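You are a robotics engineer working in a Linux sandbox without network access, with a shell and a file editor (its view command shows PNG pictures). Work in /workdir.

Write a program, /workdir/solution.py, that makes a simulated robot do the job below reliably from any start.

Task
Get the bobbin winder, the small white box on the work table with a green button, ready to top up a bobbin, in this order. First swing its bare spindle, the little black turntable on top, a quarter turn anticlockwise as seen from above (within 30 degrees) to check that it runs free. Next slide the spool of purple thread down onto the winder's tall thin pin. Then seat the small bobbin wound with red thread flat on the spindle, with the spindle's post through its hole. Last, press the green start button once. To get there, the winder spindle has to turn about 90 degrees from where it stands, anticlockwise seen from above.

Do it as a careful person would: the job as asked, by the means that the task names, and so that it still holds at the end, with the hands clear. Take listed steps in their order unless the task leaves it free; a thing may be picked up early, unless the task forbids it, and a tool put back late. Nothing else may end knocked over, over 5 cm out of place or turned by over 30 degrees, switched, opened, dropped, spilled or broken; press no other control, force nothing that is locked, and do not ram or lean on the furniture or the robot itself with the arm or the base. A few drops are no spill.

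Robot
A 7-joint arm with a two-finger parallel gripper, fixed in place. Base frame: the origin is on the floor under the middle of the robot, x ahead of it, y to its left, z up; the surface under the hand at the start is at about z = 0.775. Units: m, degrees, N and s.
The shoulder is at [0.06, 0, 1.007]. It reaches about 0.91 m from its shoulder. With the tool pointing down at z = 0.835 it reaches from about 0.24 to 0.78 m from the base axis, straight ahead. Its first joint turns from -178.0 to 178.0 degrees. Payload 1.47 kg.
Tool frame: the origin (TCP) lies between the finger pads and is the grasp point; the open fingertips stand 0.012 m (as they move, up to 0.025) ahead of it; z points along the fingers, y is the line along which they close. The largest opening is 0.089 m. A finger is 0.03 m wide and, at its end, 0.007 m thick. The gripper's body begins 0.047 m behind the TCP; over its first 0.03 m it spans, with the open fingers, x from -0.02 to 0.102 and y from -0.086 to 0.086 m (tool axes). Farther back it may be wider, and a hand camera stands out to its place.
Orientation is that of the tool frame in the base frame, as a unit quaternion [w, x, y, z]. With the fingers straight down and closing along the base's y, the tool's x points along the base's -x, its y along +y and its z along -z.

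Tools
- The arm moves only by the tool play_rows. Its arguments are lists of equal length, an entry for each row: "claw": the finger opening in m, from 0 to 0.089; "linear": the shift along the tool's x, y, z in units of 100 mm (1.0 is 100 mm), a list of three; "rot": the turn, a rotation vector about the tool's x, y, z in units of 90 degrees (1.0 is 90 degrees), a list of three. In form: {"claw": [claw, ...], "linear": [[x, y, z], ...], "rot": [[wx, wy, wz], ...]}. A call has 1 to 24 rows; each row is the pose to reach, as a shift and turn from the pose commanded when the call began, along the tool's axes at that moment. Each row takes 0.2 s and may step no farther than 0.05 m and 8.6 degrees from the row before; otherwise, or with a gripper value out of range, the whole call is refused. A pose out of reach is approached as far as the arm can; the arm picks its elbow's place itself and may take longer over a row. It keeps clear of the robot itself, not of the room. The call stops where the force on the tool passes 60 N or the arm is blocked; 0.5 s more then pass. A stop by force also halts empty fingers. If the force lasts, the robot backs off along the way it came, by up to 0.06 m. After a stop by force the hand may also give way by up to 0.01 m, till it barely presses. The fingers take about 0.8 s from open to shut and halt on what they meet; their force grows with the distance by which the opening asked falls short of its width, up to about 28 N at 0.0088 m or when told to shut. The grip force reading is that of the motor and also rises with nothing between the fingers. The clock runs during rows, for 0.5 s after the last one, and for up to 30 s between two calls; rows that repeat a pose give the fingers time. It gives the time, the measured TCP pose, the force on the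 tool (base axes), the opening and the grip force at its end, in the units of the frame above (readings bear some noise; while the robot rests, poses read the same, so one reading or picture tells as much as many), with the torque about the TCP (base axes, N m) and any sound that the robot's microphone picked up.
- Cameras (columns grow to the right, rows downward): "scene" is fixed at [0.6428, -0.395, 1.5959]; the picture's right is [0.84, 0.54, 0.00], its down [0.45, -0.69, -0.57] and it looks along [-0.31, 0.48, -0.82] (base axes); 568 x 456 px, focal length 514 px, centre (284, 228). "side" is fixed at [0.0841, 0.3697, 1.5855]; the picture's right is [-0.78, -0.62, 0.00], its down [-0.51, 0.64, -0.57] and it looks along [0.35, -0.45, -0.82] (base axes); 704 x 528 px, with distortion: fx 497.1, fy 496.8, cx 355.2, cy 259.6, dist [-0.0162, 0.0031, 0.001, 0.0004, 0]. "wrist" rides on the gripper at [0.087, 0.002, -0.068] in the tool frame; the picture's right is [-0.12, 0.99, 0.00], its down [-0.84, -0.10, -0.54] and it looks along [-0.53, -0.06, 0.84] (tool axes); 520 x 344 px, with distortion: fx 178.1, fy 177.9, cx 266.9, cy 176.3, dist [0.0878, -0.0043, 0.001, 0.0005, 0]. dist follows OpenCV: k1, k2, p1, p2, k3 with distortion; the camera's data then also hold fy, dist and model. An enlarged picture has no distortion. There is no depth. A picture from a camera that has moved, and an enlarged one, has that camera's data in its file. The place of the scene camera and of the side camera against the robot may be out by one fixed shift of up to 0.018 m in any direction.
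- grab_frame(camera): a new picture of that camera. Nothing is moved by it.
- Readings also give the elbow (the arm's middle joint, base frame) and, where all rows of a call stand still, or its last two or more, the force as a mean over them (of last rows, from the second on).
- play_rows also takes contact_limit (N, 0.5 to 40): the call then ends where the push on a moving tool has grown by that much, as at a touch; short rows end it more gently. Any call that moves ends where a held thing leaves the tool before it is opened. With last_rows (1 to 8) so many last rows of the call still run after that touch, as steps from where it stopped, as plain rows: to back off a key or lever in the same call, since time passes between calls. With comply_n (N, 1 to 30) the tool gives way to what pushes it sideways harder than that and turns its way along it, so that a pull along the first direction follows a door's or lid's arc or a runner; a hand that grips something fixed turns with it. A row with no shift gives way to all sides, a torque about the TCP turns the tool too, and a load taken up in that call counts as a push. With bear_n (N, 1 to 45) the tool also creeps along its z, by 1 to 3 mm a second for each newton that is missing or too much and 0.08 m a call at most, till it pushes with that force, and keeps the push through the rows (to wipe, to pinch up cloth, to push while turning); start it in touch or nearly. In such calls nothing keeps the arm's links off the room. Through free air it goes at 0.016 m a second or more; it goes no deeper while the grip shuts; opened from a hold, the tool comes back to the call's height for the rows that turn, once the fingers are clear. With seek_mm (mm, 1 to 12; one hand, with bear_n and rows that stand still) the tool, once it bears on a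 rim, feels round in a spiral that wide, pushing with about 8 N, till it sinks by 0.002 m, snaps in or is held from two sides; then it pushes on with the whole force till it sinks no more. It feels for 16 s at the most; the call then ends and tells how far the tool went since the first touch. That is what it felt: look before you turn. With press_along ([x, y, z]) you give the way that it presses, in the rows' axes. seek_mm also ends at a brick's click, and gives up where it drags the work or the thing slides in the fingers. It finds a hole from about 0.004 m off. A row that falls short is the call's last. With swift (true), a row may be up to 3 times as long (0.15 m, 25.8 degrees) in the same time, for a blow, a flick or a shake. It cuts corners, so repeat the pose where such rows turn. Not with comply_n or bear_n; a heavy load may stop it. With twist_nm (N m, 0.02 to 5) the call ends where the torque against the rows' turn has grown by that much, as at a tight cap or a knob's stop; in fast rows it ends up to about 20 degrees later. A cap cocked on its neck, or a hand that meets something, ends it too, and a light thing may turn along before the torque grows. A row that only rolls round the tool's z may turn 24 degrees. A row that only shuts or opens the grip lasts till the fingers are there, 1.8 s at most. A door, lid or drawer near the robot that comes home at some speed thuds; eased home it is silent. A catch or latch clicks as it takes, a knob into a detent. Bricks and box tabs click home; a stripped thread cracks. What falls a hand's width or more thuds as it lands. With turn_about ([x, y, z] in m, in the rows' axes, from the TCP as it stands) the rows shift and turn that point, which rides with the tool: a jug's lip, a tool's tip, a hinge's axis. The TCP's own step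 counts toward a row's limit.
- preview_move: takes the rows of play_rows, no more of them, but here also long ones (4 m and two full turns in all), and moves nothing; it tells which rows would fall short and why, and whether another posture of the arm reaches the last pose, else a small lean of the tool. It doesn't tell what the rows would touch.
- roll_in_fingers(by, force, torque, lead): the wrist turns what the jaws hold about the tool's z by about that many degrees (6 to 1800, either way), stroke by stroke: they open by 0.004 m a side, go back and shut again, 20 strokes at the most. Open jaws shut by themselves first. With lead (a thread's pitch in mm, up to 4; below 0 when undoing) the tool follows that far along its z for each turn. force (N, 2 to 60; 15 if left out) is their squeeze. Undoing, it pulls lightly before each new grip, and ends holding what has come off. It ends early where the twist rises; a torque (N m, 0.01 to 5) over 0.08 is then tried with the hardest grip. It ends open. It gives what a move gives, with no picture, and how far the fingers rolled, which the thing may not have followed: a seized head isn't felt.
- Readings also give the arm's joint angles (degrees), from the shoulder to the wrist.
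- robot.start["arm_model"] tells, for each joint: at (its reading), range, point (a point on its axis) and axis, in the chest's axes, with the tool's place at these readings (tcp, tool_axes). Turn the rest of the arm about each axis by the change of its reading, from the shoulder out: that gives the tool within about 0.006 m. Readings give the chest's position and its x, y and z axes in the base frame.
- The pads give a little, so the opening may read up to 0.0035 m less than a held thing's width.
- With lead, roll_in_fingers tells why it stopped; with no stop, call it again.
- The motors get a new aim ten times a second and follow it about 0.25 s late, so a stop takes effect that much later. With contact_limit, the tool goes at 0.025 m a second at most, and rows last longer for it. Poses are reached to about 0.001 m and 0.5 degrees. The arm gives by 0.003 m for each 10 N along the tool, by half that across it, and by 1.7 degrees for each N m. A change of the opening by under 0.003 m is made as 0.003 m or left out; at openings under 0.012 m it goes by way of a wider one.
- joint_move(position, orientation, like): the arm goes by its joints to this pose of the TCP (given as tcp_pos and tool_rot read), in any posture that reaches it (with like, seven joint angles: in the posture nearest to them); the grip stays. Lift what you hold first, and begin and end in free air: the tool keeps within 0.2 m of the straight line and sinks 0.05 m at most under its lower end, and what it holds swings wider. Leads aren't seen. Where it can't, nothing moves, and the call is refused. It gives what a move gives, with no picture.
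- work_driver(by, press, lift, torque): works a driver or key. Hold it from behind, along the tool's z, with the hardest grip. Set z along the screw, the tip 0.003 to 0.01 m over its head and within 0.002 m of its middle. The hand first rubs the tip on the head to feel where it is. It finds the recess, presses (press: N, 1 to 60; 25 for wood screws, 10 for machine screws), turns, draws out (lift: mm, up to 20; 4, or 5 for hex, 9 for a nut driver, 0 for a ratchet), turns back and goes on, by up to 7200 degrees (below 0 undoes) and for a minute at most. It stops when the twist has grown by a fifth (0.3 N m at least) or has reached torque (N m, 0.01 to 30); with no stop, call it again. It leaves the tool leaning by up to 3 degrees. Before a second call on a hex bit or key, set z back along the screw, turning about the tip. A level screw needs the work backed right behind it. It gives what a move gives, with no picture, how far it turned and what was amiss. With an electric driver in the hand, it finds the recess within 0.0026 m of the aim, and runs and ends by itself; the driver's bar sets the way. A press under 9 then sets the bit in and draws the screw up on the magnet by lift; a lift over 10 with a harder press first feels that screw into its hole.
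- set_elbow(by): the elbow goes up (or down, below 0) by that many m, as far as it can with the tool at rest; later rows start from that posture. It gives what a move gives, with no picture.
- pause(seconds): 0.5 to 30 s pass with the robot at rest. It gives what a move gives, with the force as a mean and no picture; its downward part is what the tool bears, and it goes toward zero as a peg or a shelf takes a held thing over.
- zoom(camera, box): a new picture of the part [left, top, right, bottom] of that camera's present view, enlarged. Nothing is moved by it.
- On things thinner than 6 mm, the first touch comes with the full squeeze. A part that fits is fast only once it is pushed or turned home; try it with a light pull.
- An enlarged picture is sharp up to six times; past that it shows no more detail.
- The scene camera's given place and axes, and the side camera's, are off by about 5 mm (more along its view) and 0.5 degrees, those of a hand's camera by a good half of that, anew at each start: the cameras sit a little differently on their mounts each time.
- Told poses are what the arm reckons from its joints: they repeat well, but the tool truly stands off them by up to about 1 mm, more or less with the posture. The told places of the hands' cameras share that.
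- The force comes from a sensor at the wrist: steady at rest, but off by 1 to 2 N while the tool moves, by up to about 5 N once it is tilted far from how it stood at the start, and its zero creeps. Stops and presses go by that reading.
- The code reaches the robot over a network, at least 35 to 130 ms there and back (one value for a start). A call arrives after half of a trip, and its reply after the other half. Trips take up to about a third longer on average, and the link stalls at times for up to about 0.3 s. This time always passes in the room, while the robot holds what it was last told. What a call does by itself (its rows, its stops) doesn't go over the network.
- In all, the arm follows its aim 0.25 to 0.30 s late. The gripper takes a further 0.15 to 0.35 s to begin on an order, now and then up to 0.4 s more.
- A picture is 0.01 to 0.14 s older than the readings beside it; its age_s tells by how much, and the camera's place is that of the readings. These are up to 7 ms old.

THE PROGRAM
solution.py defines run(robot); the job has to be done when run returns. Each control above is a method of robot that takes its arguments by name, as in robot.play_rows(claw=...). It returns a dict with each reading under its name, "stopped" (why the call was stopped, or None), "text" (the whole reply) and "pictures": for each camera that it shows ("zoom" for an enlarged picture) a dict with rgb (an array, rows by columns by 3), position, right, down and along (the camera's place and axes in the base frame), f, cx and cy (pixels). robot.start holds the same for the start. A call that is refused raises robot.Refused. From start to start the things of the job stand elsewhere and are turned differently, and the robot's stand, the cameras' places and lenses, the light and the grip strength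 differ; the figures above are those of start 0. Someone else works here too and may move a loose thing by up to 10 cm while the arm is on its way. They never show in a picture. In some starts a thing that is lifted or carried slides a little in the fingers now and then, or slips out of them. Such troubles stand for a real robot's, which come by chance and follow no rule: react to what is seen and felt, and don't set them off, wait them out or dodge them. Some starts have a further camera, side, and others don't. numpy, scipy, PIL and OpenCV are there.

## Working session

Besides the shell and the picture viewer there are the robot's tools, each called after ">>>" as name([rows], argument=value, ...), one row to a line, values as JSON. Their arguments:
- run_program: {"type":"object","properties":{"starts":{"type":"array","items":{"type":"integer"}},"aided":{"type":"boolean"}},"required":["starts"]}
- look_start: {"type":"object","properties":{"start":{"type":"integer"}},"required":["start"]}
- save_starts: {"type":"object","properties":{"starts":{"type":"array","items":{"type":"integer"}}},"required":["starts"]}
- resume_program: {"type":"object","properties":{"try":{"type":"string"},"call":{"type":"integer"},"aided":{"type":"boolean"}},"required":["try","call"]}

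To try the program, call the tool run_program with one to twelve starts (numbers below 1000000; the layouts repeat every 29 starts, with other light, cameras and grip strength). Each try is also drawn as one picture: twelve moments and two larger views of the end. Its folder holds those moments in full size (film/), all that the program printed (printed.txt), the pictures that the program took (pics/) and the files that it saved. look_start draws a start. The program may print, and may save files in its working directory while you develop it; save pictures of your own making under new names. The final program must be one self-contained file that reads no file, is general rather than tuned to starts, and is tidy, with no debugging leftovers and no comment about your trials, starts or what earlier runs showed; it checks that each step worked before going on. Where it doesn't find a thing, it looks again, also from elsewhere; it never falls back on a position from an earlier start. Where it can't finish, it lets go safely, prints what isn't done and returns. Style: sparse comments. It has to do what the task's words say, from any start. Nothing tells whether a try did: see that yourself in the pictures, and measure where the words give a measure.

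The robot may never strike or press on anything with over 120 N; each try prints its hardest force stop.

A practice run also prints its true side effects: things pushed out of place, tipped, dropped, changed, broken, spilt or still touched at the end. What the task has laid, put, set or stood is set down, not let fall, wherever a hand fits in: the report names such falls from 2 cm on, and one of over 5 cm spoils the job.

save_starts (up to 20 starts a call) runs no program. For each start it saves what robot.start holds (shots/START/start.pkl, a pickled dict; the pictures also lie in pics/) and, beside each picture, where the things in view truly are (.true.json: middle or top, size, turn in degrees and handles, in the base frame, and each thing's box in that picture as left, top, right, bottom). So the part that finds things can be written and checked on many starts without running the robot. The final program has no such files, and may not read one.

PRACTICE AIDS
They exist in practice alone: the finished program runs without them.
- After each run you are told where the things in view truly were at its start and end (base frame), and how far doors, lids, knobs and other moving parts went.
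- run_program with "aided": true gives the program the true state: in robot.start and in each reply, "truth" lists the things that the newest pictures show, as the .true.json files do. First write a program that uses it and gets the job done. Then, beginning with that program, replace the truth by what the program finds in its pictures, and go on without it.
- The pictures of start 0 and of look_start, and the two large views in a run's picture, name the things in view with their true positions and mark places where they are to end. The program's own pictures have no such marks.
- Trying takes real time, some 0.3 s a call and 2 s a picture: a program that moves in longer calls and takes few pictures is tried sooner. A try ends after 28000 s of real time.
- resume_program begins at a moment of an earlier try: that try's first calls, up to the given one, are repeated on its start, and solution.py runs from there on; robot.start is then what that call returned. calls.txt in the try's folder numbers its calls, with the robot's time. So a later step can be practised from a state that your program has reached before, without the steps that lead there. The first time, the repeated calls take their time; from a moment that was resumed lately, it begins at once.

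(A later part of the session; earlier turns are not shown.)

```bash
cd /workdir && cat build.sh && wc -l src/*.py && cat src/c_job.py
```

```text
cd /workdir; if [ "$1" = final ]; then cat src/a_vision.py src/b_motion.py src/c_job.py > solution.py; else cat src/a_vision.py src/b_motion.py src/c_job.py src/z_trace.py $1 > solution.py; fi; python3 -c "import solution" && wc -l solution.py
  450 src/a_vision.py
  331 src/b_motion.py
  502 src/c_job.py
  145 src/z_trace.py
 1428 total


# ---------------------------------------------------------------- the job

ATTEMPTS, HARDEST_PUSH = 12, 45
SPARE, STAND_OFF, LIFT = 0.014, 0.065, 0.03
ASTRIDE, TIP_ASTRIDE = 0.034, 0.0246  # the opening that clears the spindle's disc, and the fingers' length at it
LEANS = (0, 12, -12, 18, -18, 24, -24, -35, 55)
PECKS = (0, 1, -1, 1j, -1j, 0, 2, -2, 1.4 + 1.4j, -1.4 - 1.4j, 1.4 - 1.4j, -1.4 + 1.4j)


class Winder(namedtuple("Winder", "hub turn")):
    """The top of the spindle's disc, and how the winder is turned, as a complex factor."""

    def point(self, place, height):
        return self.hub + [(place * self.turn).real, (place * self.turn).imag, height]

    def best_heading(self, place):
        """The heading with which a hand over that place sees both spindle and button."""
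        return np.angle((BUTTON_PLACE / 2 - place) * self.turn, deg=True)


def grasps(fix, room, heading, attempt):
    """Ways to grip the part near that heading; best are those that take it straight onto its peg, right way up."""
    height, options = fix.centre[2] - fix.floor, []
    twists = range(-161, 162, 7) if attempt else range(-150, 151, 10)
    if fix.tilt > 8:
        twists = [wrap(bearing(fix.axis) + turn - bearing(fix.centre - SHOULDER))
                  for turn in range(0, 360, 90 if fix.tilt > 70 else 180)]
    for twist, lean in itertools.product([twist for twist in twists if abs(twist) < 162], LEANS):
        centred = Pose.at(fix.centre, twist, lean)
        held = Held.of(fix, centred)
        upside_down = fix.part is SPOOL and held.axis[2] > 0
        cost = abs(held.lean) / 20 + 6 * upside_down if held.can_stand else 7 + attempt
        cost += abs(wrap(centred.heading - heading)) / 240 + abs(lean) / 20
        cost += 5 * room.hides(fix.centre, fix.centre + centred.rot @ [0.09, 0.0, -0.09])
        cos, sin, _ = towards(lean)
        for aside in (0.0, -0.005, 0.005, -0.009, 0.009) + (-0.012, 0.012) * (attempt > 1):
            deepest = (height - 0.0015 - FINGER_HALF_WIDTH * abs(sin) - aside * sin) / cos
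            for bite in {min(bite, deepest) for bite in (0.012, 0.002, -0.008)}:
                if bite > (-0.009 if height > 0.02 else 0.0015):
                    held = held._replace(centre=np.array([aside, 0.0, TIP - bite]))
                    pose = centred.moved(-centred.rot @ held.centre)
                    poses = [pose.back(STAND_OFF), pose.back(STAND_OFF / 2), pose, pose.moved(LIFT * UP)]
                    options += [Option(cost + 70 * abs(aside) - 60 * bite - 50 * spare + 1.5 * (not held.fits_peg),
                                       poses, held.width + spare) for spare in (SPARE, SPARE / 2)]
    return options


class Job:
    def __init__(self, robot):
        self.robot = robot
        self.arm = Arm(robot)
        self.eyes = Eyes(robot, self.arm)
        self.table, self.points = ROUGH_TABLE_HEIGHT, np.zeros((0, 3))
        self.winder, self.pin_place, self.calibrated = None, PIN_PLACE, False
        self.turned, self.seated, self.pressed = 0.0, [], False
        self.release = None

    # Getting about

    def room(self, working_at=None):
        """The obstacles, less the winder's own top round the place of work."""
        points = self.points
        if self.winder:
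            pin = self.winder.point(self.pin_place, DECK)
            radius, top = (SPOOL.radius, 2 * SPOOL.half) if SPOOL in self.seated else (PIN_RADIUS, PIN_TOP - DECK)
            points = np.vstack([points] + [pin + circle(radius, z, 12)[0] for z in np.linspace(0, top, 5)])
        if working_at is not None:
            points = points[(apart(points, working_at) > 0.038) | (points[:, 2] > self.winder.hub[2] + 0.08)]
        return Room(self.table, points)

    def go_to_best(self, options, room):
        """Go to the first pose of the best option that has a free way and is in reach."""
        arm, barred = self.arm, []
        for option in itertools.takewhile(lambda _: len(barred) < 20, room.ranked(options, arm.held)):
            if any(option.poses[0].way_to(pose) < 0.035 for pose in barred):
                continue
            opening = arm.width if arm.held else min(arm.claw, option.opening)
            route = self.room().route(arm.pose, option.poses[0], opening, arm.held)
            if route and arm.can_follow(route + option.poses[1:]):
                arm.grip(min(arm.claw, opening))
                for pose in route:
                    arm.move(pose)
                if not arm.held:
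                    arm.grip(option.opening)
                    arm.raise_elbow()
                arm.hold_still()
                return option
            barred.append(option.poses[0])
        raise Failed("there is no room for the hand")

    def hover(self, point, height, heading):
        """Go where the hand camera sees the point from the side, with about that heading."""
        room, options = self.room(), []
        for twist, aside, higher in itertools.product(TWISTS, (0.0, 0.05), (0.0, 0.05)):
            pose = Pose.at(point, twist, 0.0, (-aside, 0.0, height + higher))
            hidden = room.hides(point, pose.pos + pose.rot @ self.eyes.lens_place, beyond=0.035)
            cost = abs(wrap(pose.heading - heading)) / 90 + 15 * (aside + higher) + 2 * hidden
            options.append(Option(cost, [pose, pose.moved(-0.015 * UP)], 0.04))
        self.go_to_best(options, room)

    def overlook(self, point):
        """Go high up, where the hand camera looks down at the point."""
        reach = np.clip(norm(point[:2]), 0.42, 0.52)
        lean = 32 + np.clip(bearing([0.56, norm(point[:2]) - reach]), -20, 0)
        station = Pose.at(towards(bearing(point)) * reach + (self.table + 0.56) * UP, 0, lean, self.eyes.lens_place)
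        self.go_to_best([Option(0, [station], WIDEST)], self.room())
        with suppress(self.robot.Refused):
            self.arm.unwind()
        return station

    def descend(self, pose, release):
        """Go down to the work by feel; release is the opening with which to come away."""
        self.release = release
        self.arm.move(pose, contact_limit=7)

    def withdraw(self):
        """Come away from the work: upward with a held part, else along the opened fingers."""
        arm = self.arm
        if arm.held:
            arm.move(arm.pose.moved(LIFT * UP), 0.012)
        else:
            arm.grip(self.release)
            arm.move(arm.pose.back(STAND_OFF), 0.015)
        self.release = None

    def push_down(self, floor, force, step=0.0022):
        """Push down with that force, or harder while the hand keeps sinking, then ease off; tells if it clicked."""
        arm, clicked = self.arm, False
        arm.hold_still()
        rest, aim, top, mark, limit = arm.force, arm.pos, arm.pos[2], arm.pos[2], force
        for _ in range(70):
            push, height = arm.force - rest, arm.pos[2]
            if "click" in str(arm.reply.get("heard")):
                clicked, limit = True, push[2] + 6
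            elif height < mark - 0.0004 and not clicked:
                mark, harder = height, push[2] + min(force, 8)
                limit = max(harder, force) if height > floor + 0.004 else min(harder, limit)
            if push[2] > min(limit, HARDEST_PUSH) or height < floor or arm.reply["stopped"]:
                break
            giving_way = 0.00025 * push * [1, 1, 0] * (push[2] > 2.5)
            shift = giving_way - UP * np.clip(min(top - height, height - floor) - 0.006, step, 3 * step)
            arm.shift(shift)
            aim = aim + shift
        lead = np.zeros(3) if arm.reply["stopped"] else aim - arm.pos
        arm.shift(-0.3 * lead, -0.6 * lead, -0.85 * lead)
        if arm.held:
            arm.relax(rest)
        return clicked

    def press_on(self, point, depth, opening=0.0, force=HARDEST_PUSH, step=0.0022):
        """Press down on the point with the fingertips, by that depth at most; tells whether it clicked."""
        poses = [Pose.at(point, twist, 0.0, (0.0, 0.0, TIP + 0.003)) for twist in TWISTS]
        options = [Option(abs(pose.heading - self.arm.pose.heading) / 90,
                          [pose.back(0.025), pose, pose.back(-0.003 - depth), pose.back(STAND_OFF)], opening)
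                   for pose in poses]
        pose = self.go_to_best(options, self.room(point)).poses[1]
        self.arm.settle(pose.pos, np.array([0.0, 0.0, 0.025]), 0.001)
        self.descend(pose, opening)
        return self.push_down(point[2] + TIP - depth, force, step)

    # Finding things

    def survey(self, point):
        """Map the obstacles, finely round the point; returns a view of it from above."""
        station, wide, close = self.overlook(point), [], []
        for aside in [np.zeros(3)] + [0.065 * towards(station.heading + angle) for angle in (180, 90, 0, -90)]:
            self.arm.move(station.moved(aside))
            wide.append(self.eyes.whole())
            close.append(self.eyes.close_up(point, 0.13))
        if not all(close):
            raise Failed("the place is out of the hand camera's view")
        coarse, fine = stereo_points(wide, self.table, -0.1), stereo_points(close, self.table, self.table - 0.15)
        coarse = coarse[coarse[:, 2] > self.table + np.where(apart(coarse, point) > 0.09, 0.022, 0.07)]
        tall = self.points[self.points[:, 2] > self.table + 0.2]
        self.points = np.vstack([solidify(np.vstack([coarse, tall]), self.table, 0.012),
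                                 solidify(fine[fine[:, 2] > self.table + 0.007], self.table, 0.003)])
        return close[0]

    def search(self, part, near):
        """Cameras and places that may show the part: from here, in enlarged tiles, then from elsewhere."""
        grid = np.array([(x, y, near[2]) for x in np.arange(-0.2, 0.9, 0.22) for y in np.arange(-0.77, 0.8, 0.22)])
        tiles = sorted(grid[np.abs(norm(grid[:, :2], axis=1) - 0.53) < 0.33], key=lambda tile: apart(tile, near))[:11]
        for swing in (None, -55, 0, 55):
            if swing is not None:
                self.overlook(0.45 * towards(bearing(near) + swing))
            for tile, camera in itertools.product([None, near] + tiles, self.eyes.names):
                view = self.eyes.whole(camera) if tile is None else self.eyes.close_up(tile, 0.14, camera)
                for place in likely_places(view, part, near[2])[:3] if view else ():
                    yield camera, place

    def see_winder(self, view, near, within):
        """Take the winder's place from its start button and its spindle, bare or not; tells whether both show."""
        button = view and locate(view, BUTTON, near, within)
        for mark in (DISC, BOBBIN) if button else ():
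            spindle = locate(view, mark, button.at_height(near[2]), abs(BUTTON_PLACE), [UP])
            if not spindle:
                continue
            z = self.table - FOOT if self.calibrated else spindle.floor
            hub = spindle.at_height(z + mark.half) - mark.half * UP
            turn = complex(*(button.at_height(z + BUTTON_TOP) - hub)[:2]) / BUTTON_PLACE
            if abs(abs(turn) - 1) < 0.12:
                self.winder, self.table = Winder(hub, turn), z + FOOT
                return True
        return False

    def find_winder(self):
        near = self.winder.hub if self.winder else np.array([0.55, 0.0, self.table - FOOT])
        for camera, place in self.search(BUTTON, near):
            if self.see_winder(self.eyes.close_up(place, 0.08, camera), place, 0.02):
                place = self.winder.point(BUTTON_PLACE, BUTTON_TOP)
                self.see_winder(self.survey(place), place, 0.12)
                return
        raise Hopeless("the winder is nowhere to be seen")

    def stand_over(self, place, height):
        """Hover over that place on the winder and sight the winder afresh; returns the place."""
        for aside in (0, 45, 0, -45, 0):
            point, middle = self.winder.point(place, height), self.winder.point(BUTTON_PLACE / 2, BUTTON_TOP)
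            self.hover(point, 0.085, self.winder.best_heading(place) + aside)
            if any(self.see_winder(self.eyes.close_up(middle, radius), middle, radius) for radius in (0.05, 0.13)):
                if apart(self.winder.point(place, height), point) < 0.015:
                    return self.winder.point(place, height)
                self.survey(self.winder.point(BUTTON_PLACE, BUTTON_TOP))
            elif aside:
                self.find_winder()
        raise Failed("the winder doesn't show from close by")

    def calibrate(self):
        """View the spindle from all round and feel its height, which gives the hand camera's true pose."""
        hub, fixes, tools = self.stand_over(0, 0.0), [], []
        for twist, height in zip(range(-135, 136, 45), itertools.cycle((0.065, 0.15))):
            self.hover(hub, height, bearing(hub - SHOULDER) + twist)
            fix = self.eyes.look_for(DISC, hub, 0.012)
            if fix:
                fixes.append(fix)
                tools.append(self.arm.rot)
            elif self.eyes.look_for(DISC, hub, 0.11):
                raise Failed("the winder is no longer where it was")
        if len(fixes) < 5:
            raise Failed("the spindle doesn't show from all round")
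        hub = np.mean([fix.centre for fix in fixes], axis=0)
        self.press_on(hub + (DECK + 0.012) * UP, 0.028, ASTRIDE, force=2, step=0.0012)
        height = self.arm.pos[2] - TIP_ASTRIDE - DECK
        self.withdraw()
        if abs(height - hub[2]) > 0.014:
            raise Failed("the fingers didn't meet the winder's top")
        self.eyes.mount = solve_mount(fixes, tools, hub * [1, 1, 0] + height * UP)
        self.table, self.calibrated = height + FOOT, True

    def measure_pin(self):
        tip = self.stand_over(self.pin_place, PIN_TOP)
        foot, views = self.winder.point(self.pin_place, DECK), []
        for aside in (0, -70):
            self.hover(tip, 0.055, bearing(self.winder.hub - tip) + aside)
            views.append(self.eyes.close_up((foot + tip) / 2, 0.035))
        pin = locate_pin(views, foot)
        if pin is not None:
            self.pin_place = complex(*(pin - self.winder.hub)[:2]) / self.winder.turn

    def inspect(self, part, place, heading):
        """Find the part with the hand camera from close by."""
        for aside in (0, 110, -110):
            self.hover(place, 0.11, heading + aside)
            fix = self.eyes.look_for(part, place, 0.04) or self.eyes.look_for(part, place, 0.12)
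            fix = fix and self.eyes.look_for(part, fix.centre, 0.008)
            if fix and fix.match > 0.48:
                return fix
        return None

    def find(self, part, near, heading):
        """Find the loose part, with the obstacles round it mapped."""
        tried = []
        for camera, place in self.search(part, near * [1, 1, 0] + (self.table + part.half) * UP):
            fix = all(apart(place, other) > 0.02 for other in tried) and self.eyes.look_for(part, place, 0.02, camera)
            for _ in range(3 if fix else 0):
                place = fix.at_height(max(fix.centre[2], self.table + min(part.half, part.radius)))
                self.survey(place)
                fix = self.inspect(part, place, heading)
                if not fix:
                    tried.append(place)
                    self.overlook(0.45 * towards(bearing(place) - 55))
                    break
                if apart(fix.centre, place) < 0.04 and (apart(self.points, fix.centre) < part.radius + part.half).any():
                    return fix
        raise Hopeless(f"the {part.name} is nowhere to be seen")

    def look_at_held(self):
        """See how the part sits in the fingers; tells whether it has slid."""
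        arm, old = self.arm, self.arm.held
        axes = [arm.rot @ Rotation.from_euler("y", angle, degrees=True).apply(old.axis)
                for angle in sorted(range(-75, 91, 15), key=abs)]
        fix = self.eyes.look_again(old.part, arm.pos + arm.rot @ old.centre, axes)
        if not fix:
            return False
        new = Held.of(fix, arm)
        slid = norm(new.foot - old.foot) > 0.06 * old.part.radius or abs(new.lean - old.lean) > 3
        arm.held = new if slid else Held(old.part, (old.centre + new.centre) / 2, unit(old.axis + new.axis))
        return slid

    # Handling the parts

    def pick_up(self, fix, heading, attempt):
        arm, part, room = self.arm, fix.part, self.room().without(fix)
        option = self.go_to_best(grasps(fix, room, heading, attempt), room)
        pose = option.poses[2]
        for stand_off in (STAND_OFF, 0.0):
            seen = self.eyes.look_again(part, fix.centre, [fix.axis, -fix.axis]) or (None if stand_off else fix)
            centre = seen and seen.at_height(np.clip(seen.centre[2], fix.centre[2] - 0.003, fix.centre[2] + 0.003))
            if not seen or apart(centre, fix.centre) > 0.006 or abs(seen.axis @ fix.axis) < 0.96:
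                raise Failed(f"the {part.name} is no longer where it was")
            pose, fix = pose.moved(centre - fix.centre), seen._replace(centre=centre)
            if stand_off:
                arm.settle(pose.pos, np.array([0.0, 0.0, stand_off]), 0.0006, detour=0.003)
                self.descend(pose, option.opening)
        held = Held.of(fix, arm)
        arm.grip(held.width - 0.009)
        if abs(arm.width - held.width) > 0.004:
            raise Failed(f"the fingers missed the {part.name}")
        arm.held, self.points = held, Room(self.table, self.points).without(fix).points
        self.withdraw()

    def set_down(self):
        """Lower the held part till it rests on what is under it, and let go."""
        arm = self.arm
        self.release = arm.width + SPARE
        if arm.try_move(arm.pose.moved((self.table + 0.01 - arm.pos[2]) * UP), 0.004, contact_limit=4):
            raise Failed(f"there is nothing under the {arm.held.part.name}")
        arm.held = None
        self.withdraw()

    def set_aside(self):
        """Set the held part down on a free spot before the winder: upright, or else lying crosswise to the arm."""
        room, held, options = self.room(), self.arm.held, []
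        leans = [(held.lean - np.copysign(90, held.lean), 12)] + [(held.lean, 0)] * bool(held.can_stand)
        for nearer, swing in itertools.product((0.13, 0.18, 0.23), range(-12, 13, 6)):
            spot = (norm(self.winder.hub[:2]) - nearer) * towards(bearing(self.winder.hub) + swing)
            crowding = 0.2 / (apart(room.points, spot).min() + 0.001)
            for twist, (lean, cost) in itertools.product(TWISTS, leans):
                pose = Pose.at(spot + (self.table + 0.033) * UP, twist, lean, held.centre)
                cost += 2 * abs(pose.rot @ held.axis @ unit(spot)) + abs(pose.heading - self.arm.pose.heading) / 360
                options.append(Option(cost + crowding, [pose.moved(0.015 * UP), pose, pose.back(STAND_OFF)],
                                      held.width + SPARE))
        self.go_to_best(options, room)
        self.set_down()

    def line_up(self, point, tolerance):
        """Hold the part upright with the middle of its underside at the point."""
        arm = self.arm
        for _ in range(5):
            lean = arm.held.lean if abs(arm.held.lean) > 2 else 0.0
            pose = Pose.at(point, arm.pose.heading - bearing(point - SHOULDER), lean, arm.held.foot)
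            if arm.pose.way_to(pose) < 0.006 or arm.try_move(pose, contact_limit=5):
                arm.settle(point, arm.held.foot, tolerance, detour=0.003)
                if not self.look_at_held():
                    return
            arm.shift(0.006 * UP)
            self.look_at_held()
        raise Failed(f"the {arm.held.part.name} can't be lined up")

    def peg_of(self, part):
        """The place of its peg on the winder, and the heights of the peg's top and foot."""
        return (self.pin_place, PIN_TOP, DECK) if part is SPOOL else (0, POST_TOP, 0.0)

    def slide_on(self):
        """Put the held part over its peg, push it down and let go."""
        arm, part = self.arm, self.arm.held.part
        place, top, foot = self.peg_of(part)
        if not arm.held.fits_peg:
            raise Failed(f"the {part.name} needs another grip")
        tip, options = self.stand_over(place, top), []
        self.look_at_held()
        for twist in TWISTS:
            home = Pose.at(self.winder.point(place, foot), twist, arm.held.lean, arm.held.foot)
            poses = [home.moved((top - foot + 0.02) * UP), home, home.back(STAND_OFF)]
            options.append(Option(abs(home.heading - arm.pose.heading) / 90, poses, arm.width + SPARE))
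        self.release = self.go_to_best(options, self.room(tip)).opening
        play = part.rings[0][0] - PIN_RADIUS
        for index, peck in enumerate(PECKS):
            aim = tip + play * abs(peck) * towards(arm.pose.heading + np.angle(peck, deg=True))
            self.line_up(aim + 0.003 * UP, 0.35 * play)
            rest, force = arm.force, (9 if part is SPOOL else 18) * (1.7 if index and not peck else 1)
            self.push_down(arm.pos[2] - (top - foot) + arm.held.overhang - 0.006, force)
            self.look_at_held()
            if (arm.pos + arm.rot @ arm.held.foot)[2] < tip[2] - 0.003 or arm.is_held_fast(rest):
                arm.held = None
                self.withdraw()
                return
        raise Failed(f"the {part.name} doesn't go over its peg")

    def gap_under(self, fix):
        """How far the part sits above the foot of its peg, or None if it isn't on the peg."""
        if not fix:
            return None
        place, top, foot = self.peg_of(fix.part)
        seat = self.winder.point(place, foot + fix.part.half)
        gap = fix.centre[2] - seat[2]
        return gap if apart(fix.centre, seat) < 0.007 and fix.tilt < 35 and gap < top - foot + 0.001 else None

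    def look_at_seat(self, part):
        place, _, foot = self.peg_of(part)
        seat = self.winder.point(place, foot + part.half)
        return self.eyes.look_for(part, seat, 0.015) or self.inspect(part, seat, self.arm.pose.heading)

    # The steps

    def turn_spindle(self, attempt):
        arm = self.arm
        if not attempt:
            arm.try_move(arm.pose.moved((self.table + 0.42 - arm.pos[2]) * UP))
        if not self.calibrated:
            self.find_winder()
            self.calibrate()
            self.measure_pin()
        hub, grip, options = self.stand_over(0, 0.0), np.array([0.0, 0.0, TIP + 0.0035]), []
        for twist in range(TWISTS[0], TWISTS[-1] - 89, 15):
            sweep = [Pose.at(hub, twist + angle, 0.0, grip) for angle in range(0, 91, 18)]
            options.append(Option(abs(sweep[0].heading - arm.pose.heading) / 180,
                                  [sweep[0].back(0.03), *sweep, sweep[-1].back(STAND_OFF)], ASTRIDE))
        self.descend(self.go_to_best(options, self.room(hub)).poses[1], ASTRIDE)
        disc = self.eyes.look_for(DISC, hub, 0.008)
        if not disc or apart(disc.at_height(hub[2]), hub) > 0.005:
            raise Failed("the spindle is not between the fingers")
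        arm.settle(disc.at_height(hub[2]), grip, 0.0004, detour=0.003)
        arm.grip(0.0)
        if not 0.002 < arm.width < 0.008:
            raise Failed("the fingers missed the spindle's post")
        before = arm.pose
        arm.try_move(before._replace(heading=before.heading + 90 - self.turned), twist_nm=0.3)
        self.turned += arm.pose.heading - before.heading
        self.withdraw()
        if abs(self.turned - 90) > 10:
            raise Failed("the spindle doesn't run free")

    def put_on(self, part, attempt):
        place, _, foot = self.peg_of(part)
        heading = self.winder.best_heading(place) + (0, 0, 100, -100)[attempt % 4]
        fix = self.find(part, self.arm.pos if attempt else 0.7 * self.winder.hub, heading)
        if fix.floor > self.table + 0.035:
            self.stand_over(0, POST_TOP)
        if self.gap_under(fix) is None:
            self.pick_up(fix, heading, attempt)
            self.slide_on()
            fix = self.look_at_seat(part)
        gap = self.gap_under(fix)
        if gap is not None and gap > 0.0015:
            self.press_on(self.winder.point(place, foot + gap + 2 * part.half), gap + 0.003, opening=0.01)
            self.withdraw()
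            gap = self.gap_under(self.look_at_seat(part))
        if gap is None or gap > 0.002:
            raise Failed(f"the {part.name} is not down on its seat")
        self.seated.append(part)

    def press_start(self, attempt):
        if not self.pressed:
            self.stand_over(0, POST_TOP)
            self.pressed = self.press_on(self.winder.point(BUTTON_PLACE, BUTTON_TOP), 0.008, step=0.0012)
            self.withdraw()
        if not self.pressed:
            raise Hopeless("the start button gave no click")

    def recover(self):
        """Come away from the work with empty fingers, and let what has fallen come to rest."""
        arm, troubles = self.arm, (Failed, self.robot.Refused)
        with suppress(*troubles):
            if self.release is not None:
                self.withdraw()
            if arm.held:
                self.set_aside()
        with suppress(*troubles):
            if arm.held:
                self.set_down()
        with suppress(*troubles):
            arm.read(self.robot.pause(seconds=3))
            room, low, higher = self.room(), arm.pos[2] < self.table + 0.35, arm.pose.moved(0.06 * UP)
            if low and room.clearance(higher, arm.claw) >= room.clearance(arm.pose, arm.claw):
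                arm.move(higher, contact_limit=5)

    def do(self, name, step):
        for attempt in range(ATTEMPTS):
            try:
                step(attempt)
                return True
            except (Failed, self.robot.Refused) as trouble:
                print(f"Trying to {name}: {trouble}.")
                self.recover()
                if isinstance(trouble, Hopeless) or self.arm.held:
                    break
        return False


def run(robot):
    job = Job(robot)
    steps = {"turn the spindle": job.turn_spindle,
             "slide the spool onto the pin": lambda attempt: job.put_on(SPOOL, attempt),
             "seat the bobbin": lambda attempt: job.put_on(BOBBIN, attempt),
             "press the start button": job.press_start}
    left = list(itertools.dropwhile(lambda name: job.do(name, steps[name]), steps))
    with suppress(Failed, robot.Refused):
        job.overlook(job.arm.pos)
    print(f"Not done: {', '.join(left)}." if left else "The winder is ready and started.")
```

```bash
cd /workdir && cat src/b_motion.py
```

```text
# ---------------------------------------------------------------- moving

SHOULDER = np.array([0.06, 0.0, 1.007])
UPPER_ARM, FOREARM, WRIST, WRIST_OFFSET, ARM_RADIUS = 0.2977, 0.3512, 0.247, 0.076, 0.043
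TIP, FINGER_HALF_WIDTH, WIDEST = 0.0255, 0.015, 0.089
TWISTS = range(-150, 151, 15)

Option = namedtuple("Option", "cost poses opening")


class Held(namedtuple("Held", "part centre axis")):
    """A part between the fingers, in the tool's axes."""

    @classmethod
    def of(cls, fix, tool):
        axis = fix.axis @ tool.rot
        axis = unit(axis * ([0, 1, 0] if abs(axis[1]) > 0.7 else [1, 0, 1]))
        return cls(fix.part, (fix.centre - tool.pos) @ tool.rot * [1, 0, 1], axis)

    @property
    def width(self):
        return 2 * (self.part.half if self.axis[1] else self.part.radius)

    @property
    def up(self):
        return -self.axis if self.axis[2] > 0 else self.axis

    @property
    def foot(self):
        return self.centre - self.part.half * self.up

    @property
    def lean(self):
        """The tool's lean at which the part stands upright."""
        return 90.0 if self.axis[1] else bearing([-self.up[2], self.up[0]])

    @property
    def can_stand(self):
        return -42 < self.lean < 62

    @property
    def overhang(self):
        """How far the fingertips reach below the upright part."""
        return max(0.0, (self.foot - TIP * UP) @ self.up + FINGER_HALF_WIDTH * abs(self.up[0]))

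    @property
    def fits_peg(self):
        return -42 < self.lean < 32 and self.overhang < 0.006


class Pose(namedtuple("Pose", "pos heading lean")):
    """A tool pose with level jaws: heading points to the camera's side, and lean lifts that side."""

    @classmethod
    def at(cls, point, twist, lean=0.0, offset=(0.0, 0.0, 0.0)):
        """The pose that puts the tool's point offset on point, headed twist away from the arm's direction."""
        pose = cls(point, bearing(point - SHOULDER) + twist, lean)
        return pose.moved(-pose.rot @ offset)

    @property
    def rot(self):
        (x, y, _), (cos, sin, _) = towards(self.heading), towards(self.lean)
        return np.array([[x * cos, y, x * sin], [y * cos, -x, y * sin], [sin, 0.0, -cos]])

    def moved(self, shift):
        return self._replace(pos=self.pos + shift)

    def back(self, distance):
        return self.moved(-distance * self.rot[:, 2])

    def between(self, other, share):
        return Pose(*(mine + (theirs - mine) * share for mine, theirs in zip(self, other)))

    def way_to(self, other):
        """The length of a move, with turns counted as lengths."""
        return max(norm(other.pos - self.pos), 0.004 * np.hypot(other.heading - self.heading, other.lean - self.lean))


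class Arm:
    def __init__(self, robot):
        self.robot = robot
        self.claw = WIDEST
        self.held = None
        self.read(robot.start)

    def read(self, reply):
        self.reply = reply
        self.pos = np.array(reply["tcp_pos"])
        self.rot = Rotation.from_quat(np.roll(reply["tool_rot"], -1)).as_matrix()
        self.width = reply["grip_width"]
        self.force = np.array(reply.get("mean force", reply["wrist_force"]))
        roughly = bearing(self.pos - SHOULDER) - reply["joint angles"][6]
        self.pose = Pose(self.pos, roughly + wrap(bearing(self.rot[:, 1]) + 90 - roughly),
                         bearing([-self.rot[2, 2], self.rot[2, 0]]))
        if self.held and ("left the tool" in str(reply["stopped"]) or self.width < self.claw + 0.002):
            name, self.held = self.held.part.name, None
            raise Failed(f"the {name} slipped out of the fingers")

    def rows(self, poses, pos, rot):
        turns = [np.zeros(3)]
        for pose in poses:
            turn = Rotation.from_matrix(rot.T @ pose.rot).as_rotvec(degrees=True) / 90
            turns.append(min(turn, turn - 4 * unit(turn), key=lambda same: norm(same - turns[-1])))
        return {"claw": [self.claw] * len(poses), "linear": [((pose.pos - pos) @ rot * 10).tolist() for pose in poses],
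                "rot": [turn.tolist() for turn in turns[1:]]}

    def can_follow(self, poses):
        stops = [self.pose] + poses
        rows = [a.between(b, share) for a, b in zip(stops, stops[1:])
                for share in np.linspace(0, 1, 2 + int(a.way_to(b) / 0.3))[1:]]
        try:
            return "fall short" not in self.robot.preview_move(**self.rows(rows, self.pos, self.rot))["text"]
        except self.robot.Refused:
            return False

    def try_move(self, goal, stride=None, **options):
        """Move in a straight line, easing in and out; tells whether the arm got there."""
        stride = stride or (0.022 if self.held else 0.03)
        count = int(1.5 * self.pose.way_to(goal) / stride) + 2
        poses = [self.pose.between(goal, t * t * (3 - 2 * t)) for t in np.arange(1, count + 1) / count] + [goal]
        base = self.pos, self.rot
        for first in range(0, len(poses), 24):
            chunk = poses[first:first + 24]
            self.read(self.robot.play_rows(**self.rows(chunk, *base), **options))
            if self.reply["stopped"]:
                return False
            base = chunk[-1].pos, chunk[-1].rot
        return self.pose.way_to(goal) < 0.015

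    def move(self, goal, stride=None, **options):
        if not self.try_move(goal, stride, **options):
            raise Failed(f"the arm did not get there ({self.reply['stopped'] or 'out of reach'})")

    def shift(self, *shifts):
        """Small shifts from the pose last commanded, which keeps up any push; then a rest."""
        linear = [(shift @ self.rot * 10).tolist() for shift in shifts + shifts[-1:] * 2]
        self.read(self.robot.play_rows(claw=[self.claw] * len(linear), linear=linear, rot=[[0, 0, 0]] * len(linear)))

    def hold_still(self):
        self.shift(np.zeros(3))

    def grip(self, opening):
        if abs(opening - self.claw) > 1e-4:
            self.claw = float(opening)
            self.hold_still()

    def relax(self, rest):
        """Give way upward, then sideways, till the force is about back at rest."""
        for attempt in range(12):
            push = self.force - rest
            if push[2] > 2:
                self.shift(UP * max(0.0012, 0.0003 * push[2]))
            elif norm(push[:2]) > 0.9 and attempt < 8:
                aside = 0.00015 * push * [1, 1, 0]
                self.shift(aside - 0.0015 * UP, aside)

    def is_held_fast(self, rest):
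        """Try the held part with a light pull; a free one stays lifted."""
        self.shift(0.004 * UP)
        if (self.force - rest)[2] > -0.9:
            return False
        self.shift(-0.005 * UP)
        return True

    def raise_elbow(self):
        """Put an elbow that has drifted aside back over the line from shoulder to wrist."""
        aside = towards(bearing(self.pose.back(WRIST).pos - SHOULDER) + 90)
        if abs((self.reply["elbow"] - SHOULDER) @ aside) > 0.05 and abs(self.reply["joint angles"][6]) < 135:
            self.read(self.robot.set_elbow(by=0.2))

    def unwind(self):
        """High up in free air, bring an arm that has twisted itself back to its plain posture."""
        if np.abs(self.reply["joint angles"][2:5:2]).max() > 80:
            plain = [float(bearing(self.pos - SHOULDER)), -40, 0, 125, 0, 60, 0]
            self.read(self.robot.joint_move(position=self.reply["tcp_pos"], orientation=self.reply["tool_rot"],
                                            like=plain))

    def settle(self, point, offset, tolerance, detour=0.0):
        """Bring the tool's point offset to point. The arm drops tiny steps, but not those made by a detour."""
        for attempt in range(14 if detour else 3):
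            miss = point - self.pos - self.rot @ offset
            if norm(miss[:2]) < tolerance * (1 + attempt / 12) and abs(miss[2]) < 0.001:
                break
            out = 0.75 * miss + detour * towards(self.pose.heading + 45 + 90 * attempt)
            self.shift(out, 0.75 * miss)


def hand_boxes(opening, held):
    """The hand as rounded boxes in the tool's axes: middles, half sizes of their cores, radii and wanted gaps."""
    half = opening / 2
    boxes = [(-FINGER_HALF_WIDTH, FINGER_HALF_WIDTH, half + 0.007, TIP - 0.016, TIP, 0.0, 0.004),
             (-0.016, 0.016, half + 0.015, TIP - 0.04, TIP - 0.009, 0.0, 0.005),
             (-0.016, 0.016, half + 0.034, -0.047, TIP - 0.04, 0.005, 0.008),
             (-0.009, 0.009, 0.062 + 0.27 * opening, -0.085, -0.036, 0.005, 0.012),
             (-0.031, 0.035, 0.053, -0.12, -0.045, 0.012, 0.016),
             (-0.039, 0.039, 0.053, -0.19, -0.08, 0.02, 0.016),
             (-0.058, -0.02, 0.018, -0.12, -0.079, 0.0, 0.016),
             (0.07, 0.104, 0.018, -0.08, -0.057, 0.0, 0.018),
             (0.035, 0.115, 0.018, -0.13, -0.07, 0.0, 0.018),
             (-0.042, 0.042, 0.042, -0.31, -0.12, 0.042, 0.022)]
    if held:
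        x, y, z = held.part.half * np.abs(held.axis) + held.part.radius * np.sqrt(1.0001 - held.axis ** 2)
        boxes.append((held.centre[0] - x, held.centre[0] + x, y, held.centre[2] - z, held.centre[2] + z, 0.0, 0.004))
    x0, x1, y, z0, z1, radii, gaps = np.array(boxes).T
    cores = np.stack([x1 - x0, 2 * y, z1 - z0], axis=1) / 2 - radii[:, None]
    return np.stack([x0 + x1, 0 * y, z0 + z1], axis=1) / 2, cores, radii, gaps


def arm_links(pose):
    """The axes of wrist and forearm with the elbow up, and how surely the arm takes that posture."""
    along = pose.rot[:, 2]
    head = pose.back(WRIST).pos
    forearm = unit((head - SHOULDER) * [1, 1, 0])
    left = np.cross(UP, forearm)
    for _ in range(3):
        bend = np.cross(forearm, along)
        hinge = unit(bend + 0.15 * left)
        wrist = head + WRIST_OFFSET * np.cross(hinge, along)
        line, reach = unit(wrist - SHOULDER), norm(wrist - SHOULDER)
        cosine = (reach ** 2 + FOREARM ** 2 - UPPER_ARM ** 2) / (2 * reach * FOREARM)
        cos, sin, _ = towards(np.degrees(np.arccos(min(1.0, cosine))) + 12.75)
        forearm = cos * line - sin * unit(UP - line[2] * line)
    links = [(wrist - 0.04 * hinge, wrist + 0.04 * hinge), (wrist, wrist - 0.3 * forearm)]
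    if not 0.2 < reach < 0.64 or bend @ left < -0.1 - 0.3 * norm(bend):
        return links, 0.0
    return links, 0.6 if norm(bend) < 0.3 else np.inf


def distance_to_line(points, one, other):
    share = np.clip((points - one) @ (other - one) / ((other - one) @ (other - one)), 0, 1)
    return norm(points - one - share[:, None] * (other - one), axis=1).min(initial=1.0)


def solidify(points, table, cell):
    """Thin the points out, and take all that isn't high up as solid down to the table."""
    high = points[:, 2] > table + 0.23
    keys = np.round(points / cell).astype(int)
    keys[~high, 2] = 0
    order = np.argsort(-points[:, 2])
    kept = order[np.unique(keys[order], axis=0, return_index=True)[1]]
    below = (points[kept[~high[kept]]] - np.arange(0.015, 0.23, 0.015)[:, None, None] * UP).reshape(-1, 3)
    return np.concatenate([points[kept], below[below[:, 2] > table + 0.01]])


class Room:
    """What is in the hand's way: the table top and points on the things above it."""

    def __init__(self, table, points):
        self.table, self.points = table, points

    def without(self, fix):
        """The room less that part, whose points scatter most in height, and whatever it stands on."""
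        offsets, aside = self.points - fix.centre, apart(self.points, fix.centre)
        offsets[:, 2] -= np.clip(offsets[:, 2], -0.01, 0.02)
        along = offsets @ fix.axis
        across = norm(offsets - np.outer(along, fix.axis), axis=1)
        scatter = 0.001 + 0.2 * (fix.part.radius + fix.part.half)
        own = (np.abs(along) < fix.part.half + scatter) & (across < fix.part.radius + scatter)
        under = (self.points[:, 2] < fix.floor + 0.011 - 0.1 * aside) & (aside < 0.06)
        return Room(self.table, self.points[~own & ~under])

    def hides(self, point, eye, beyond=0.0):
        return distance_to_line(self.points[apart(self.points, point) > beyond], eye, point) < 0.008

    def clearance(self, pose, opening, held=None, margin=0.0):
        """The least gap round hand and arm, as a share of the gap that is wanted there."""
        links, sureness = arm_links(pose)
        if not sureness:
            return 0.0
        middles, cores, radii, gaps = hand_boxes(opening, held)
        rot = pose.rot
        free = 2 * (pose.pos[2] + middles @ rot[2] - cores @ np.abs(rot[2]) - radii - self.table)
        if not margin:
            free[0] = 1.0
        local = (self.points - pose.pos) @ rot
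        local = local[(np.abs(local - [0.025, 0.0, -0.125]) < [0.135, 0.13, 0.22]).all(axis=1)]
        outside = np.maximum(np.abs(local[:, None] - middles) - cores, 0)
        free = np.minimum(free, np.sqrt(np.einsum("ijk,ijk->ij", outside, outside).min(axis=0, initial=1.0)) - radii)
        lowest = min(end[2] for link in links for end in link)
        tall = self.points[self.points[:, 2] > lowest - 0.12]
        round_arm = min(lowest - self.table, *(distance_to_line(tall, *link) for link in links)) - ARM_RADIUS
        return min((free / (gaps + margin)).min(), round_arm / (0.045 + margin), sureness)

    def ranked(self, options, held):
        """The options that have room, by their cost and their lack of room."""
        heap = [(option.cost, index, False) for index, option in enumerate(options)]
        heapq.heapify(heap)
        while heap:
            cost, index, checked = heapq.heappop(heap)
            if checked:
                yield options[index]
                continue
            room = 1.5
            for pose in reversed(options[index].poses):
                room = min(room, self.clearance(pose, options[index].opening, held)) if room > 0.3 else room
            if room > 0.3:
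                heapq.heappush(heap, (cost + 3 * (1.5 / room - 1), index, True))

    def route(self, start, goal, opening, held):
        """A short free way with up to two corners, or None; a held part is kept low."""
        def room_at(pose):
            return self.clearance(pose, opening, held, margin=0.01)

        def free(i, j):
            if (i, j) not in known:
                count = int(stops[i].way_to(stops[j]) / 0.018) + 1
                spread = sorted(range(1, count), key=lambda k: -(k & -k))
                known[i, j] = all(room_at(stops[i].between(stops[j], k / count)) >= need for k in spread)
            return known[i, j]

        def cost(a, b):
            height = (a.pos[2] + b.pos[2]) / 2 - self.table
            return (a.way_to(b) + norm(a.pos - b.pos) + 0.05 * (a is not b)) * (height if held else 1.0)

        need, known, stops = max(0.05, min(1.0, 0.85 * room_at(start), 0.85 * room_at(goal))), {}, [start, goal]
        if free(0, 1):
            return [goal]
        asides = [np.zeros(3)] + [0.11 * towards(bearing(goal.pos) + angle) for angle in range(0, 360, 90)]
        heights = (max(start.pos[2], goal.pos[2]), self.table + 0.22, self.table + 0.33, self.table + 0.45)
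        for share, aside, z, end in itertools.product((0.0, 0.5, 1.0), asides, heights, (start, goal)):
            via = end._replace(pos=start.between(goal, share).pos * [1, 1, 0] + aside * (1 + (share == 0.5)) + z * UP)
            if abs(via.heading - bearing(via.pos - SHOULDER)) < 168 and room_at(via) >= need:
                stops.append(via)
        pairs = sorted(itertools.product(range(len(stops)), repeat=2), key=lambda pair: (
            cost(start, stops[pair[0]]) + cost(stops[pair[0]], stops[pair[1]]) + cost(stops[pair[1]], goal)))
        for i, j in pairs:
            if free(0, i) and free(j, 1) and free(i, j):
                return [stops[k] for k in dict.fromkeys((i, j)) if k > 1] + [goal]
        return None
```

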